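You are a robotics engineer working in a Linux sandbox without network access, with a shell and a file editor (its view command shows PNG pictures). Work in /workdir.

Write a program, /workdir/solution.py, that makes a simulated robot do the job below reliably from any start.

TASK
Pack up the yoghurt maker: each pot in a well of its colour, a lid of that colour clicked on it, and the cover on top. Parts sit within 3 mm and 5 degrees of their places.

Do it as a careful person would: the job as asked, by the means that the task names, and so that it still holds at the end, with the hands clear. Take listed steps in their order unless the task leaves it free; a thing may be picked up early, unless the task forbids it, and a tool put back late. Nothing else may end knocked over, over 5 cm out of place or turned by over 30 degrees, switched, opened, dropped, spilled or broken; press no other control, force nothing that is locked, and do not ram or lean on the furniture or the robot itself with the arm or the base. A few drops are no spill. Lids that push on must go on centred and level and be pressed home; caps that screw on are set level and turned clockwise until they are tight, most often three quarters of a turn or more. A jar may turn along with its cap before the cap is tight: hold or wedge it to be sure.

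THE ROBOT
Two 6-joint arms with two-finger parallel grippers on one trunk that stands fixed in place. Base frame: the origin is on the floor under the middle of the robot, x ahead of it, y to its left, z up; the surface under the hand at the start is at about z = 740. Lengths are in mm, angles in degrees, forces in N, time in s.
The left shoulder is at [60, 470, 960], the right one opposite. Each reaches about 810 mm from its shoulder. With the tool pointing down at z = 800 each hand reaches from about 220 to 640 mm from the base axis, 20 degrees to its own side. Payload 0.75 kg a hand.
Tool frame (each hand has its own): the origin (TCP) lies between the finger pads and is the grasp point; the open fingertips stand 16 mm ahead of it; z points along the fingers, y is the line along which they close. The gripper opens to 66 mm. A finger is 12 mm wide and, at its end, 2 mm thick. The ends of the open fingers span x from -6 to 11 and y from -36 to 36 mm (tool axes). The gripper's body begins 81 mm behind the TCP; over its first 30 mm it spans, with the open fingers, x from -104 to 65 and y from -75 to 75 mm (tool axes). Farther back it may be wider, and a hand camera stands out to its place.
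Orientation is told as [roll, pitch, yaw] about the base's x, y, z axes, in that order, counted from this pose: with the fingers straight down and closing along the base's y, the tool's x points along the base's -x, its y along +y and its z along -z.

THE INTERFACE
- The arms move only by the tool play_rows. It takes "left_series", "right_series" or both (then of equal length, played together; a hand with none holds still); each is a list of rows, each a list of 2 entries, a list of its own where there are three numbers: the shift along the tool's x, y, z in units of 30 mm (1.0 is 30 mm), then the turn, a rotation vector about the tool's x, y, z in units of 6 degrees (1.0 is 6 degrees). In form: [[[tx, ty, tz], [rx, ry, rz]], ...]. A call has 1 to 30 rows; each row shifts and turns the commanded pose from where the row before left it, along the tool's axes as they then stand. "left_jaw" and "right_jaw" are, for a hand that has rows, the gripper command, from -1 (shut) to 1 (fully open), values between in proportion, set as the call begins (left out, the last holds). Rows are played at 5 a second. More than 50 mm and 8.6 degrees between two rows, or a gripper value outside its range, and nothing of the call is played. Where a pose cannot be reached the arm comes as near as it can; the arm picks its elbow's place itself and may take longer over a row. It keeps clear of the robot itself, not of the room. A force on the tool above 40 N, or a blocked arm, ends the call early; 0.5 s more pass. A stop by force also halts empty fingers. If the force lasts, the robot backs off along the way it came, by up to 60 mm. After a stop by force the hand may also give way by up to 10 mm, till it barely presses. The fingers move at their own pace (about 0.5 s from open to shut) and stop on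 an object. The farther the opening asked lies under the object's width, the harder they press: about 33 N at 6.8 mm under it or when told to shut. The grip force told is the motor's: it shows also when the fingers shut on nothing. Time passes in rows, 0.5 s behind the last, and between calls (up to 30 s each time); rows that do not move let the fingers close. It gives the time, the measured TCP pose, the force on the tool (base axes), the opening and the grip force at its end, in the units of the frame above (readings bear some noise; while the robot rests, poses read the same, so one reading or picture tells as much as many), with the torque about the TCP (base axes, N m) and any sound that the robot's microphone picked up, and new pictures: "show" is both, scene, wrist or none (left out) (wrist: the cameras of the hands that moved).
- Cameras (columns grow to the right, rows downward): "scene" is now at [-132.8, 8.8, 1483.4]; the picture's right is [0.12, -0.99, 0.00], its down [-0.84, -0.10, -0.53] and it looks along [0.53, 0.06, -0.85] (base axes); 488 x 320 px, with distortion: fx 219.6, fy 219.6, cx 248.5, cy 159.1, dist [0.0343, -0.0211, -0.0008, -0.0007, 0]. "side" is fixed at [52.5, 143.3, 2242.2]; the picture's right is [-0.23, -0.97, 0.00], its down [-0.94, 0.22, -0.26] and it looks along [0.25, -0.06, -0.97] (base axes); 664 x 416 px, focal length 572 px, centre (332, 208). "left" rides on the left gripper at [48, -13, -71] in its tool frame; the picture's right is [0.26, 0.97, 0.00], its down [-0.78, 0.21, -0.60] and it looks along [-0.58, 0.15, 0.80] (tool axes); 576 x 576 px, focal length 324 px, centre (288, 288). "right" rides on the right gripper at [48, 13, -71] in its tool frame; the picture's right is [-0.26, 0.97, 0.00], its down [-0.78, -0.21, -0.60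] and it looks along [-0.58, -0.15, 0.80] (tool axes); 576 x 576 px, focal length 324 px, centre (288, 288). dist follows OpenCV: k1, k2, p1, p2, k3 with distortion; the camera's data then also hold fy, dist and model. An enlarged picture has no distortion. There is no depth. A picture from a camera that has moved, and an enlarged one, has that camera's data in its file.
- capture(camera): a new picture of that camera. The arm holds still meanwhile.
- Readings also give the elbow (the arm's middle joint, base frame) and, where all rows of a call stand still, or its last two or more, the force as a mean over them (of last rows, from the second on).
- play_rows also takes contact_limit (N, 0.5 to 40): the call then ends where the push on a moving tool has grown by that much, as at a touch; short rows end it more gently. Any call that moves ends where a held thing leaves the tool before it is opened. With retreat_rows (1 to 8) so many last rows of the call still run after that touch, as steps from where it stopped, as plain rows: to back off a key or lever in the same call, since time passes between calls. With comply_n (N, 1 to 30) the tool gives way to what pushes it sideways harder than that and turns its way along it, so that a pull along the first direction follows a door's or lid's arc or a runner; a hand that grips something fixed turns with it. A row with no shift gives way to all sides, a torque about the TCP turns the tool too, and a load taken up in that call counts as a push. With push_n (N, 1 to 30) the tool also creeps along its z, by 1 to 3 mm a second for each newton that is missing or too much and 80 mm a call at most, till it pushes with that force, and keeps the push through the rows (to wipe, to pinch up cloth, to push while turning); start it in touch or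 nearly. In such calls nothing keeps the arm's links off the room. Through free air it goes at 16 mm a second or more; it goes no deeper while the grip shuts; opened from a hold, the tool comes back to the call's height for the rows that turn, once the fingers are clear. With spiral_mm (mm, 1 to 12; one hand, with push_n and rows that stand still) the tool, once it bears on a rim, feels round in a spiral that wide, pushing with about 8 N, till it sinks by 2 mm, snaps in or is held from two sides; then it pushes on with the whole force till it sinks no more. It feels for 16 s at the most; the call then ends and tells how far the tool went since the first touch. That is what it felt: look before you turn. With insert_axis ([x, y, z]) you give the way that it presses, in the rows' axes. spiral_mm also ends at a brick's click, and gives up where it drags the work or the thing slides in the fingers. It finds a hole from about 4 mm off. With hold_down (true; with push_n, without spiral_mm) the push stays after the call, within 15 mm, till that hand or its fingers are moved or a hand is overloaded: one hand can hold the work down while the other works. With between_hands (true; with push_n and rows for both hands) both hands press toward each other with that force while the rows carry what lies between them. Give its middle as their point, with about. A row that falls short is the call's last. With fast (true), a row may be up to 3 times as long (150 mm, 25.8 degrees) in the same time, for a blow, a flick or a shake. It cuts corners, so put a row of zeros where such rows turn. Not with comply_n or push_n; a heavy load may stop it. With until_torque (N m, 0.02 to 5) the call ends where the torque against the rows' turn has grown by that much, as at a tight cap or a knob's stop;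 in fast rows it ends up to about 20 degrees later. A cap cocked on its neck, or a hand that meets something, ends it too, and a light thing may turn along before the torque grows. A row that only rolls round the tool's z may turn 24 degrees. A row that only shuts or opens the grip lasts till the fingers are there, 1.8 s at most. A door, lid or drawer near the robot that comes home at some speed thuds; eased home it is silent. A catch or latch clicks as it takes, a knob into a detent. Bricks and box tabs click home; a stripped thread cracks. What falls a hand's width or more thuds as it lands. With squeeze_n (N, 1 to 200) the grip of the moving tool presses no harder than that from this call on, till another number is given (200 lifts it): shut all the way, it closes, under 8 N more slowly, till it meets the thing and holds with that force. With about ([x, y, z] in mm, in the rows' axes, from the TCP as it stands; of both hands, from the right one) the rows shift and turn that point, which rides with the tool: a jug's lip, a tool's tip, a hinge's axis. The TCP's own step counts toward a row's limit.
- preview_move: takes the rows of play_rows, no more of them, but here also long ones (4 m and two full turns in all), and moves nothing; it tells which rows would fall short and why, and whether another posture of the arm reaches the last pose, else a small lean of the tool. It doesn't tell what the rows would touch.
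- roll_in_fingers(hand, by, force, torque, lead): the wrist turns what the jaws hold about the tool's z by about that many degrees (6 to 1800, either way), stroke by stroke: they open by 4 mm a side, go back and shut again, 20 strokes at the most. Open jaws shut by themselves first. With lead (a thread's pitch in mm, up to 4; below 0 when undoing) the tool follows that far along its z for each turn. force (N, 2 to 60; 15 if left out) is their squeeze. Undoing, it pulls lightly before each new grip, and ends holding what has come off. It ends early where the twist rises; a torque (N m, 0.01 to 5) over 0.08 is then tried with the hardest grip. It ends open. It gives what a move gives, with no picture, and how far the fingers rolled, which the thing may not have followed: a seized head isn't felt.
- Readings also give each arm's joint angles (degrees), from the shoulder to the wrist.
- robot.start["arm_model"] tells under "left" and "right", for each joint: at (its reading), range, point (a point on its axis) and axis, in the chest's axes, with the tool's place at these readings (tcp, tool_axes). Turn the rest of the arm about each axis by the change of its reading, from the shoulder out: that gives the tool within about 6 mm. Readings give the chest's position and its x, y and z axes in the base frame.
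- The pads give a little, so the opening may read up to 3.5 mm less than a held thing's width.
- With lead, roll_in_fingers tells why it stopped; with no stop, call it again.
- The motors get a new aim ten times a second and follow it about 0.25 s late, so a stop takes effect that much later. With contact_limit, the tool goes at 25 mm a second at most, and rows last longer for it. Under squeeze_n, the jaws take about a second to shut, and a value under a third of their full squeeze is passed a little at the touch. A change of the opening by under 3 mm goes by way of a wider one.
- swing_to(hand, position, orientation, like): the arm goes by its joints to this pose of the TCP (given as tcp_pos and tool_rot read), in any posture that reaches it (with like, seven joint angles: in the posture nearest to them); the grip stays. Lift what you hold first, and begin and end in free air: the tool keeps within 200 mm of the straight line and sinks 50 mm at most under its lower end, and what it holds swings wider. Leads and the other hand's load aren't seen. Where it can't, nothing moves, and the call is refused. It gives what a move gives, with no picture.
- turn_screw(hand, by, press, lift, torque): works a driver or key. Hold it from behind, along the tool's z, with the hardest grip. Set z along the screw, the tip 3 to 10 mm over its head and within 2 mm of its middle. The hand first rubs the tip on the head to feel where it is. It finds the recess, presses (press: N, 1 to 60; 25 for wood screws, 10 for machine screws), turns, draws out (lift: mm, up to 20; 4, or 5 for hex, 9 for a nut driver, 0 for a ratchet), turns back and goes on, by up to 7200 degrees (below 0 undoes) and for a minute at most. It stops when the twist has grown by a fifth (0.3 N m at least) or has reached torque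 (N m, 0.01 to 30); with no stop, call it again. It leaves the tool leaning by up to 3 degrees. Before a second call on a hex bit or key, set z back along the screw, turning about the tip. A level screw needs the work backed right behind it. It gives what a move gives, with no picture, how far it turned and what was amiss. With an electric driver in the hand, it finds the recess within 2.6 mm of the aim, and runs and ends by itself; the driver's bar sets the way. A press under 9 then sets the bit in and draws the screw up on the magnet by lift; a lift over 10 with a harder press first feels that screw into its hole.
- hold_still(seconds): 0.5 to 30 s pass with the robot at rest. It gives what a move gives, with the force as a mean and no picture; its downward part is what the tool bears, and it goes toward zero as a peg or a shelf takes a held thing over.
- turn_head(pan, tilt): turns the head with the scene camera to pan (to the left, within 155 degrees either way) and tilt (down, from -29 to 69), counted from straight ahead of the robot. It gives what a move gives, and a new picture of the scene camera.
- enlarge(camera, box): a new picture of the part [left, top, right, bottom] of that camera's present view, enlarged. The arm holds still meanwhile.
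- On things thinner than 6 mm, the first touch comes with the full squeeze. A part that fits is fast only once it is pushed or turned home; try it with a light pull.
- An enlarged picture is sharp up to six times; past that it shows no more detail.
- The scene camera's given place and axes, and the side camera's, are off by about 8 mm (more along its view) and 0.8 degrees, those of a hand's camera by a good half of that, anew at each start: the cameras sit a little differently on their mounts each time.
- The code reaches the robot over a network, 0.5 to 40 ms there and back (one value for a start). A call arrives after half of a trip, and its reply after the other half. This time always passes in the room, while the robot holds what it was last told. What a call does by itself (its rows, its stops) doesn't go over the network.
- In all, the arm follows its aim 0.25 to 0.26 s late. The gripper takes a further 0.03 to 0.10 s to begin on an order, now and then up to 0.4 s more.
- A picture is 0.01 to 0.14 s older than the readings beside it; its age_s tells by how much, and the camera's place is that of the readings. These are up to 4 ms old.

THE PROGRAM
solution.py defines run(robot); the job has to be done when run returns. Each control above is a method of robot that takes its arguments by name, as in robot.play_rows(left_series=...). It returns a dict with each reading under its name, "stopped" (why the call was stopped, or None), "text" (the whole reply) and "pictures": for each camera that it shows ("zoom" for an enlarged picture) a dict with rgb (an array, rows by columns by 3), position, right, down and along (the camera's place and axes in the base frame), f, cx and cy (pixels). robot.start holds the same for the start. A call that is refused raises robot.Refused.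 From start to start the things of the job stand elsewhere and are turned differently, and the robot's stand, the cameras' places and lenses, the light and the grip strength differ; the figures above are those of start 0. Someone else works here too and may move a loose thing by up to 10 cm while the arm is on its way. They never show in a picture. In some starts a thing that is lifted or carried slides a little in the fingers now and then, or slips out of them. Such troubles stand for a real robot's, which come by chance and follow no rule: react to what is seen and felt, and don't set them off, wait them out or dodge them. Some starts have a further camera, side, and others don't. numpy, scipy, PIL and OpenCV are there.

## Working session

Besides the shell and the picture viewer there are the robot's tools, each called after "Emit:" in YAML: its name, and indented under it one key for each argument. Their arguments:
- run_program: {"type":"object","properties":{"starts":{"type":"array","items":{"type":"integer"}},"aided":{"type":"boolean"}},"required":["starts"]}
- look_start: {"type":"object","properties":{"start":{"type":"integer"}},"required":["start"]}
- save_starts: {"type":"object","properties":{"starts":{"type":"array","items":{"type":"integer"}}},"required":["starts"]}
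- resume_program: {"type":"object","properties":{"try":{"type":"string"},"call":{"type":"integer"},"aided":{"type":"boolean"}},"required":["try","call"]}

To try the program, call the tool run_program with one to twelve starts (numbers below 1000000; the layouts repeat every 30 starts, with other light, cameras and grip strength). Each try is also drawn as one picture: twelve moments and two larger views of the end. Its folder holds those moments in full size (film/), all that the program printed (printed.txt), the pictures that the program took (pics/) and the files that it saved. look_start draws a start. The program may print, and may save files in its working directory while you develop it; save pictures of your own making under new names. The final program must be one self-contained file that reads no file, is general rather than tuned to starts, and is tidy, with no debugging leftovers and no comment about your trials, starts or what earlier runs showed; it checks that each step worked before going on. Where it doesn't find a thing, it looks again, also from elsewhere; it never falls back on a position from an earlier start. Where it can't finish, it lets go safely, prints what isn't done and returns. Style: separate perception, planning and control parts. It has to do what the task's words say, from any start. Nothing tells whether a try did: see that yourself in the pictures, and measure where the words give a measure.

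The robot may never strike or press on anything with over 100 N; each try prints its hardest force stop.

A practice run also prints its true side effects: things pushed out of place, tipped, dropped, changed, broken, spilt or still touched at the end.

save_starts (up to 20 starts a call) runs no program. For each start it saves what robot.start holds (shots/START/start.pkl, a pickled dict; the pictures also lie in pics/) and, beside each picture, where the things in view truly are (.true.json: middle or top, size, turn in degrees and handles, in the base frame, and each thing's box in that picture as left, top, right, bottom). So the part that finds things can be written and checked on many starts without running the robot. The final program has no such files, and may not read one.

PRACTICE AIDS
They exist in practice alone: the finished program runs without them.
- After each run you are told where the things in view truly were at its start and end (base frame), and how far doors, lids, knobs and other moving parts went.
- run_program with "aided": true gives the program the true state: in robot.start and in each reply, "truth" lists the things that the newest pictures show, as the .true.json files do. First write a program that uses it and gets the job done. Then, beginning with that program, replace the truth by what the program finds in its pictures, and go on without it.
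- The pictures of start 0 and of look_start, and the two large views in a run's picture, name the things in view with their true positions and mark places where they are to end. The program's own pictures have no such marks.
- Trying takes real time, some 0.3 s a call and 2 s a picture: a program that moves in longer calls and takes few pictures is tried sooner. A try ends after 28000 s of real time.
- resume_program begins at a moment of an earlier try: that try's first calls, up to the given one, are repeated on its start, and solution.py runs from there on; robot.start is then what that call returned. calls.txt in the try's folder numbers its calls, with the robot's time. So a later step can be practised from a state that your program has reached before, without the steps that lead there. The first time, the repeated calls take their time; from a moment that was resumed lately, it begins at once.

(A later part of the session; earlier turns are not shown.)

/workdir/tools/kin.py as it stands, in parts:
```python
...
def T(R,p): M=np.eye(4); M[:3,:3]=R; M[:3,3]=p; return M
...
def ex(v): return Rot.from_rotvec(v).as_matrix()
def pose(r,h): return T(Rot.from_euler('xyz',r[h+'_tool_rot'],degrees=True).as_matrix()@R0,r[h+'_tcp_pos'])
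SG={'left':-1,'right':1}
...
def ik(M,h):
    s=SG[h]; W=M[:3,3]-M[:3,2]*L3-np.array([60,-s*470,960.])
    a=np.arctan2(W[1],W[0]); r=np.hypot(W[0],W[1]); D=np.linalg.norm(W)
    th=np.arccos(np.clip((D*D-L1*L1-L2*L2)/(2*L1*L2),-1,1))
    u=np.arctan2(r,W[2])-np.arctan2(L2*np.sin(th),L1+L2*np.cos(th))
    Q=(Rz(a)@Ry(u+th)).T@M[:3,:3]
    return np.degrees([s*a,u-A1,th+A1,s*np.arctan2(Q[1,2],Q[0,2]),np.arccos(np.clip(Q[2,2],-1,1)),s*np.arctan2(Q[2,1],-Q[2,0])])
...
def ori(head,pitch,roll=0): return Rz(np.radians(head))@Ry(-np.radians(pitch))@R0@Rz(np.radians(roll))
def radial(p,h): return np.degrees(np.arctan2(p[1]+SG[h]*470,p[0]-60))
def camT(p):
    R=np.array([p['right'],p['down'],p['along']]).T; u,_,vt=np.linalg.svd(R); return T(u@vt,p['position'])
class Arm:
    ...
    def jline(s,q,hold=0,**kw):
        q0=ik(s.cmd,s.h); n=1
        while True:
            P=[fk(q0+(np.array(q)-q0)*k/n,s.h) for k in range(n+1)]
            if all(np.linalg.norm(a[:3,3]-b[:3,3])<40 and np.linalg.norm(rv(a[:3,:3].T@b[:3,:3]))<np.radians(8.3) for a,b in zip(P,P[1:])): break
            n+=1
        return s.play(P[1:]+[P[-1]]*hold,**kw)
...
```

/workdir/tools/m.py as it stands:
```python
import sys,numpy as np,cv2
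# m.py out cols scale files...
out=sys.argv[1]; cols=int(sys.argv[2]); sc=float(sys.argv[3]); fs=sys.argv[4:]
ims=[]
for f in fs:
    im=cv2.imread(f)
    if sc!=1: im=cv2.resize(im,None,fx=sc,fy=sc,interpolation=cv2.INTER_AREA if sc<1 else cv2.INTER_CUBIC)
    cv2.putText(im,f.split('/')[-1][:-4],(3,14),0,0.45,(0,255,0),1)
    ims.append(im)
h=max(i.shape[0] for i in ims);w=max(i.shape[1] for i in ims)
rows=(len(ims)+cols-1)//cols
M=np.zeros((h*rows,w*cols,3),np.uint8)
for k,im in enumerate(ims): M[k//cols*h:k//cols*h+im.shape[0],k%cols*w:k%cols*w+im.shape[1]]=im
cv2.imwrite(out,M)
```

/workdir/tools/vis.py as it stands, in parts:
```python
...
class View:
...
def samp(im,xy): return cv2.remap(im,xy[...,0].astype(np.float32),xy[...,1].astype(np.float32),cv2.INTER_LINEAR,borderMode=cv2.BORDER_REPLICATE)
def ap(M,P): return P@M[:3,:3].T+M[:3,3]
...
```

View /workdir/views/a.png

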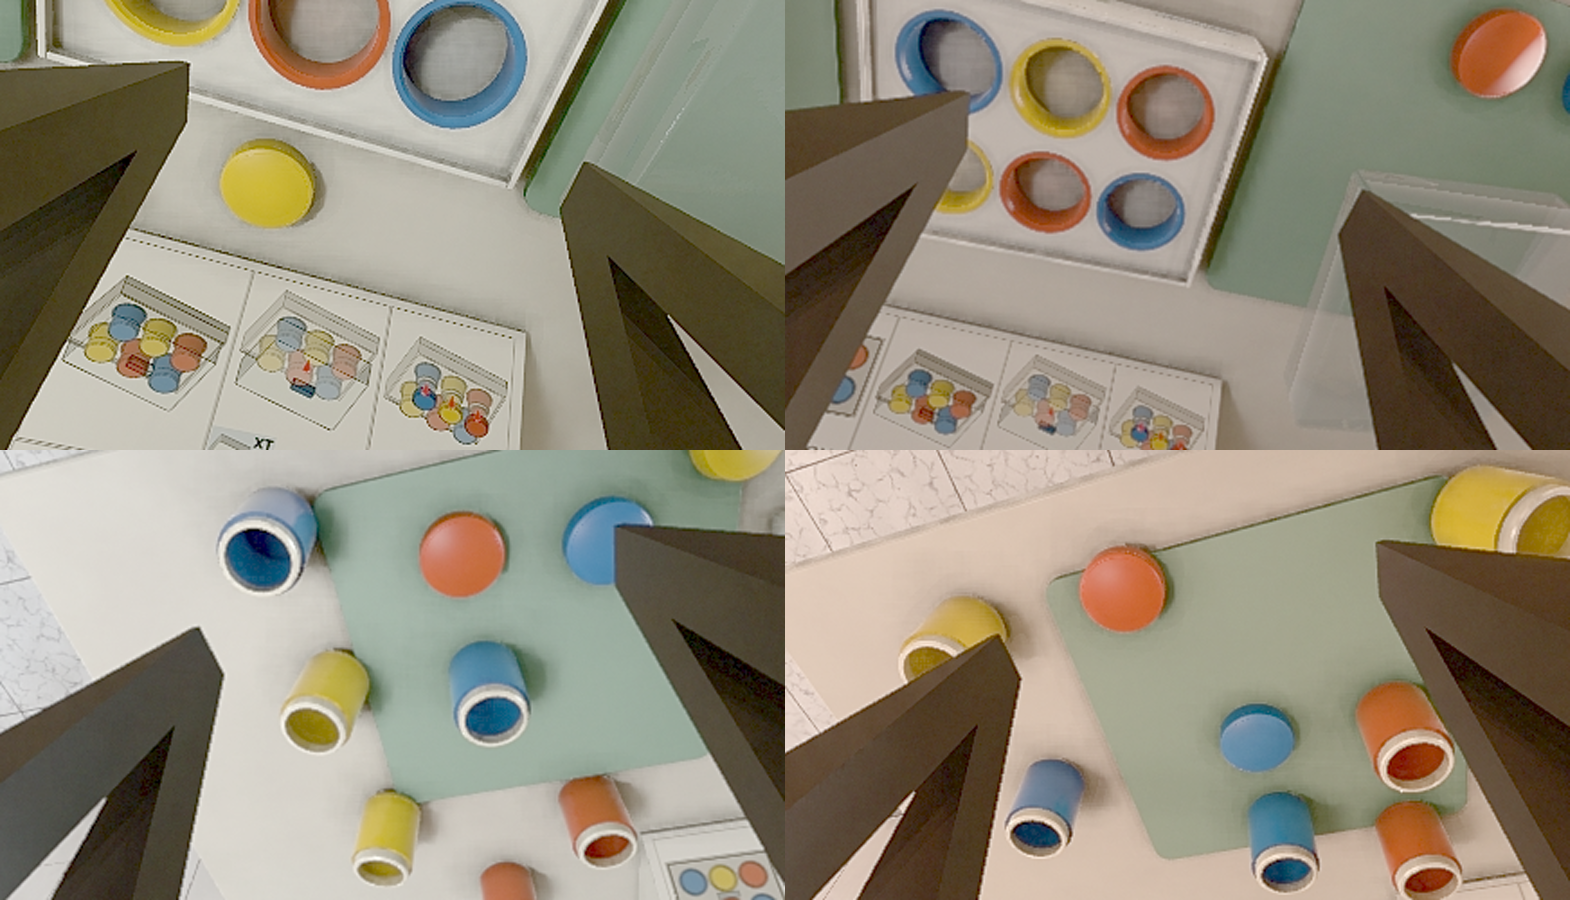

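```bash
cd /workdir; export OMP_NUM_THREADS=1 OPENBLAS_NUM_THREADS=1; cat > tools/cal_fing.py <<'E'
import sys; sys.path.insert(0,'tools')
from vis import *
from scipy.optimize import least_squares
np.set_printoptions(precision=2,suppress=True,linewidth=200)
def lines(v,h):
    # returns points on 6 lines, found in the (mirrored for right) image
    L=v.img.max(2); 
    if h=='right': L=L[:,::-1]
    L=np.ascontiguousarray(L); LL=np.log(cv2.GaussianBlur(L,(0,0),.8)+.05)
    segs=[((165,195),(20,204)),((175,199),(175,219)),((165,240),(60,440)),((412,256),(540,330)),((398,254),(390,272)),((392,295),(440,500))]
    nrm=[(0,-1),(1,0),(1,.5),(.5,-1),(-1,-.4),(-1,.2)]
    out=[]
    for f in range(2):
        best=None; S=[]
        for k in range(3*f,3*f+3):
            a,b=np.array(segs[k],float); P=a+(b-a)*np.linspace(0,1,30)[:,None]; t=(b-a)/np.linalg.norm(b-a); n=np.array([t[1],-t[0]]); n*=np.sign(n@nrm[k]); S.append((P,n))
        sh=np.array([(x,y) for x in range(-36,37,2) for y in range(-36,37,2)],float)
        sc=sum((samp(LL,sh[:,None]+P[None,:12 if i!=1 else 30]+4*n)-samp(LL,sh[:,None]+P[None,:12 if i!=1 else 30]-4*n)).mean(1) for i,(P,n) in enumerate(S)); d=sh[sc.argmax()]
        for P,n in S:
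            P=P+d; s=np.arange(-14,14.1,.5); pr=samp(LL,P[:,None]+n*s[:,None]); i=(pr[:,4:]-pr[:,:-4]).argmax(1); at=s[2:-2][i]
            t=np.arange(-2.5,2.51,.5)
            for _ in range(2):
                q=samp(L,P[:,None]+n*(at[:,None]+t)[...,None]); a,b=q[:,:2].mean(1),q[:,-2:].mean(1); fr=np.clip((q-b[:,None])/(a-b-1e-6)[:,None],0,1); at=at+np.trapezoid(fr,t,axis=1)-2.5
            ok=(b>a*2)&(b>.2); out.append((P+n*at[:,None])[ok])
    return out
D=[]
for i in range(30):
    s=pickle.load(open(f'shots/{i}/start.pkl','rb'))
    for h in('left','right'):
        v=View(s['pictures'][h]); C=np.linalg.inv(pose(s,h))@v.pose
        if h=='right': C=np.diag([1,-1,1,1])@C@np.diag([-1,1,1,1])
        D.append((lines(v,h),C,v.f,s[h+'_finger_gap'],i,h))
print(np.mean([d[1] for d in D],0).round(5).tolist(),np.std([d[1] for d in D],0),np.array([d[2] for d in D]),np.array([d[3] for d in D]).std())
def res(g,x,d):
    L,C,f,gap=d[:4]; M=np.linalg.inv(C@T(ex(np.radians(x[:3])),[0,0,0])+T(np.zeros((3,3)),x[3:])-np.diag([0,0,0,1])); R=[]
    y=gap/2
    mod=[((g[0],y+g[1],g[2]),(g[3],g[4],-1)),((0,y,g[2]),(1,0,g[9])),((g[5],y+g[8],g[2]),(g[6],g[7],-1))]
    for k,P in enumerate(L):
        a,t=np.array(mod[k%3]); sg=np.array([1,-1 if k<3 else 1,1]); n=np.cross(ap(M,a*sg),ap(M,(a+t)*sg)); n/=np.hypot(n[0],n[1])
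        R.append(((P-287.5)@n[:2]+f*n[2])*(.5 if k%3==1 else 1))
    return np.r_[np.concatenate(R),x[:3]/.4*.5,x[3:]/2.5*.5]
g=np.array([6,2,16,.2,.4,-6,-.2,0,0,0.]); X=np.zeros((60,6))
from scipy.sparse import block_diag,hstack
sp=hstack([np.ones((sum(len(res(g,X[0],d)) for d in D),10)),block_diag([np.ones((len(res(g,X[0],d)),6)) for d in D])])
for fs in(5,1,.4):
    s=least_squares(lambda x:np.concatenate([res(x[:10],x[10+6*i:16+6*i],d) for i,d in enumerate(D)]),np.r_[g,X.ravel()],jac_sparsity=sp,loss='soft_l1' if fs>1 else 'cauchy',f_scale=fs,max_nfev=40,x_scale='jac'); g=s.x[:10]; X=s.x[10:].reshape(60,6)
    print(g.round(3).tolist(),np.median(abs(s.fun)),X.mean(0),X.std(0))
for i in(26,58): print(D[i][4:],X[i])
print(np.array([np.median(abs(res(g,X[i],D[i]))) for i in range(60)]))
E
time python3 tools/cal_fing.py
```

```text
[[0.25595, -0.77598, -0.5765, 47.9688], [0.96669, 0.20543, 0.15268, -12.77099], [-4e-05, -0.59637, 0.80271, -70.58044], [0.0, 0.0, 0.0, 1.0]] [[0.   0.   0.   0.79]
 [0.   0.   0.   0.6 ]
 [0.   0.   0.   0.32]
 [0.   0.   0.   0.  ]] [323.9 323.9 323.9 323.9 323.9 323.9 323.9 323.9 323.9 323.9 323.9 323.9 323.9 323.9 323.9 323.9 323.9 323.9 323.9 323.9 323.9 323.9 323.9 323.9 323.9 323.9 323.9 323.9 323.9 323.9 323.9 323.9 323.9
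 323.9 323.9 323.9 323.9 323.9 323.9 323.9 323.9 323.9 323.9 323.9 323.9 323.9 323.9 323.9 323.9 323.9 323.9 323.9 323.9 323.9 323.9 323.9 323.9 323.9 323.9 323.9] 0.13477347249695912
[7.909, 2.939, 16.005, 0.165, 0.532, -1.171, -0.341, 0.09, -0.316, 0.126] 0.26362019060909603 [ 0.04 -0.16 -0.04 -0.28  0.54 -0.02] [0.45 0.91 0.5  4.2  3.42 5.25]
[7.908, 2.839, 16.045, 0.169, 0.527, -1.215, -0.342, 0.09, -0.259, 0.019] 0.20376857028315953 [ 0.06 -0.17 -0.01 -0.26  0.55 -0.03] [0.43 0.88 0.48 4.23 3.4  5.25]
[7.912, 2.804, 16.084, 0.171, 0.522, -1.256, -0.343, 0.09, -0.222, -0.019] 0.17002881629503008 [ 0.07 -0.17 -0.03 -0.26  0.54 -0.05] [0.42 0.87 0.5  4.24 3.4  5.27]
(13, 'left') [-0.72 -0.39  0.14 -0.84 -5.07  0.17]
(29, 'left') [-0.15 -0.96 -0.17  5.25  0.57 -4.04]
[0.11 0.22 0.17 0.14 0.21 0.29 0.11 0.13 0.17 0.22 0.52 0.1  0.12 0.16 0.29 0.16 0.15 0.11 0.35 0.13 0.1  0.2  0.41 0.12 0.59 0.25 0.26 0.3  0.25 0.12 0.15 0.23 0.14 0.09 0.17 0.13 0.26 0.1  0.18
 0.2  0.23 0.13 0.19 0.18 0.19 0.13 0.39 0.13 0.16 0.15 0.14 0.16 0.26 0.19 0.14 0.12 0.28 0.17 0.18 0.14]
real	0m54.907s
user	0m47.151s
sys	0m7.191s
```

```bash
cd /workdir; cat > exp3.py <<'E'
def run(robot):
    log=[]; A={h:Arm(robot,h,log) for h in('left','right')}
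    def look(h,c,pitch,dh,roll,z,zoom=0):
        Rm=ori(radial(c,h)+dh,pitch,roll); cam=np.array([48,13*SG[h],-71.])
        d=Rm@np.array([-.3,-.1*SG[h],.95]); cz=z+(Rm@cam)[2]; camp=np.array(c)-d*(c[2]-cz)/d[2]
        M=T(Rm,camp-Rm@cam); q=ik(M,h); print(np.round(M[:3,3]),np.round(q))
        r=A[h].jline(q,hold=2,show='wrist',tag='look')
        if zoom:
            p=r['pictures'][h]; X=np.linalg.inv(camT(p))@np.r_[c,1]; u=X[:2]/X[2]*p['f']+288; w=zoom*p['f']/X[2]
            z=robot.enlarge(camera=h,box=[float(max(0,u[0]-w)),float(max(0,u[1]-w)),float(min(576,u[0]+w)),float(min(576,u[1]+w))]); log.append(dict(tag='zoom',h=h,r=z))
    try:
        pot=[460,-500,780]; lid=[343,577,750]; cov=[497,370,815]
        look('right',pot,0,0,0,950)
        for a in[(0,0,0,870,55),(0,0,90,850,0),(15,20,180,870,55),(30,20,0,850,55),(45,20,0,830,55),(0,0,-60,900,0)]: look('right',pot,*a)
        look('right',pot,0,0,0,950)
        for a in[(0,0,0,950,0),(0,0,0,900,60),(0,0,90,900,0),(0,0,150,950,0),(20,0,0,930,60)]: look('left',cov,*a)
        look('left',lid,0,0,0,950)
        for a in[(0,0,0,830,45),(0,0,-90,800,0),(0,0,-150,830,0),(0,0,0,830,0),(25,40,0,830,45)]: look('left',lid,*a)
    finally:
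        pickle.dump(log,open('log.pkl','wb'))
E
cat tools/kin.py exp3.py > solution.py
```

```text
(no output)
```

Emit:
run_program:
  starts: [29]

```text
start 29: the program ran to its end; ended at 55 s after 27 calls; force stops 0; side effects: none; picture: runs/006_start29/film.png
truly, at the start (base frame, mm): yoghurt maker base middle [469.0, 80.0, 767.0], turned -90.0 degrees; yoghurt pot middle [460.0, -500.0, 774.0], turned -35.0 degrees; yoghurt pot middle [530.0, -369.0, 780.0], turned 127.0 degrees; yoghurt pot middle [635.0, 65.0, 774.0], turned 13.0 degrees; yoghurt pot middle [431.0, -291.0, 782.0], turned -119.0 degrees; yoghurt pot middle [747.0, -207.0, 774.0], turned 34.0 degrees; yoghurt pot middle [557.0, -128.0, 782.0], turned 0.0 degrees; clear cover middle [497.0, 370.0, 790.0], turned -90.0 degrees; pot lid middle [344.0, 370.0, 756.0], turned -90.0 degrees; pot lid middle [310.0, -110.0, 756.0], turned 36.0 degrees; pot lid middle [343.0, 577.0, 748.0], turned -156.0 degrees; pot lid middle [328.0, -210.0, 756.0], turned -91.0 degrees; pot lid middle [429.0, -137.0, 756.0], turned 179.0 degrees; pot lid middle [329.0, 252.0, 756.0], turned 168.0 degrees; parts board middle [426.0, -212.0, 744.0], turned -91.0 degrees; parts board middle [449.0, 370.0, 744.0], turned -90.0 degrees
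truly, at the end (base frame, mm): yoghurt maker base middle [469.0, 80.0, 767.0], turned -90.0 degrees; yoghurt pot middle [460.0, -500.0, 774.0], turned -35.0 degrees; yoghurt pot middle [530.0, -369.0, 780.0], turned 127.0 degrees; yoghurt pot middle [635.0, 65.0, 774.0], turned 13.0 degrees; yoghurt pot middle [431.0, -291.0, 782.0], turned -119.0 degrees; yoghurt pot middle [747.0, -207.0, 774.0], turned 34.0 degrees; yoghurt pot middle [557.0, -128.0, 782.0], turned 0.0 degrees; clear cover middle [497.0, 370.0, 790.0], turned -90.0 degrees; pot lid middle [344.0, 370.0, 756.0], turned -90.0 degrees; pot lid middle [310.0, -110.0, 756.0], turned 36.0 degrees; pot lid middle [343.0, 577.0, 748.0], turned -156.0 degrees; pot lid middle [328.0, -210.0, 756.0], turned -91.0 degrees; pot lid middle [429.0, -137.0, 756.0], turned 179.0 degrees; pot lid middle [329.0, 252.0, 756.0], turned 168.0 degrees; parts board middle [449.0, 370.0, 744.0], turned -90.0 degrees; parts board middle [426.0, -212.0, 744.0], turned -91.0 degrees
[ 433. -486.  950.] [ -2.   6. 104.   0.  70.   2.]
[ 457. -496.  870.] [ -4.  17. 105.   0.  58.   1.]
[ 462. -504.  850.] [ -5.  20. 105.   0.  55.  90.]
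[ 441. -510.  870.] [ -9.   8. 120.  10.  38. 148.]
[ 420. -508.  850.] [-14.   4. 136.  49.  19. -74.]
[ 418. -510.  830.] [ -19.   10.  145.  120.   28. -150.]
[ 447. -506.  900.] [ -5.  13. 105.   0.  62. -61.]
[ 433. -486.  950.] [ -2.   6. 104.   0.  70.   2.]
[478. 365. 950.] [14. 17. 89. -0. 74.  1.]
[495. 367. 900.] [13. 22. 90. -0. 68.  0.]
[494. 372. 900.] [ 13.  22.  91.  -0.  67. -90.]
[511. 383. 950.] [  11.   22.   81.   -0.   77. -152.]
[439. 375. 930.] [ 14.  -0. 119.  -1.  42.   2.]
[313. 549. 950.] [-17. -13. 126.  -0.  67.   3.]
[344. 574. 830.] [-20.   8. 130.  -0.  43.   1.]
[339. 586. 800.] [-23.  12. 131.  -0.  37.  88.]
[343. 580. 830.] [-21.   8. 129.  -0.  43. 149.]
[344. 574. 830.] [-20.   8. 130.  -0.  43.   1.]
[327. 540. 830.] [  1.  -0. 146. -48.  30. 103.]
```

```bash
cd /workdir; R=$(ls -d runs/* | tail -1); ls $R/pics/*.png | xargs -n1 basename | tr '\n' ' '; python3 tools/m.py views/a.png 4 0.8 $R/pics/*zoom.png
```

```text
000_left.png 000_right.png 000_scene.png 000_side.png 001_right.png 002_right.png 003_zoom.png 004_right.png 006_right.png 007_zoom.png 008_right.png 010_zoom.png 011_right.png 012_zoom.png 013_right.png 015_right.png 016_left.png 018_left.png 019_zoom.png 020_left.png 021_left.png 023_left.png 024_zoom.png 025_left.png 027_left.png 028_zoom.png 029_left.png 030_left.png 032_left.png 033_left.png 035_zoom.png 
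```

View /workdir/views/a.png

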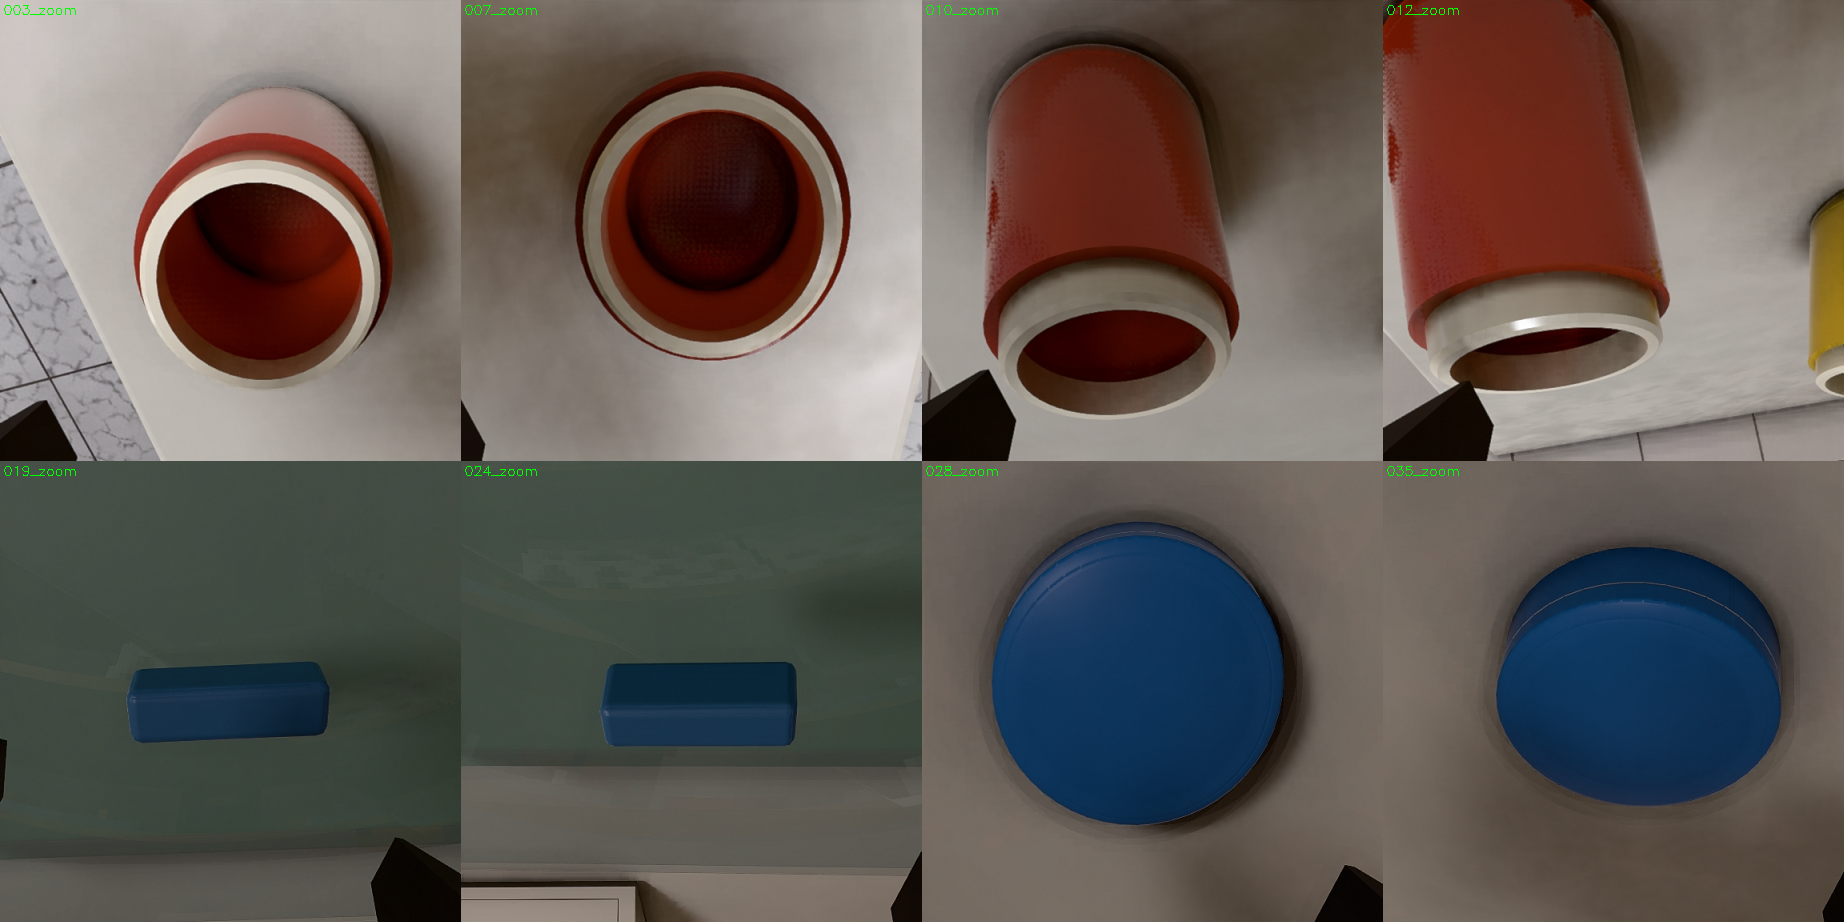

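```bash
cd /workdir; R=runs/006_start29/pics; python3 tools/m.py views/a.png 3 1 $R/016_left.png $R/021_left.png $R/023_left.png
```

```text
(no output)
```

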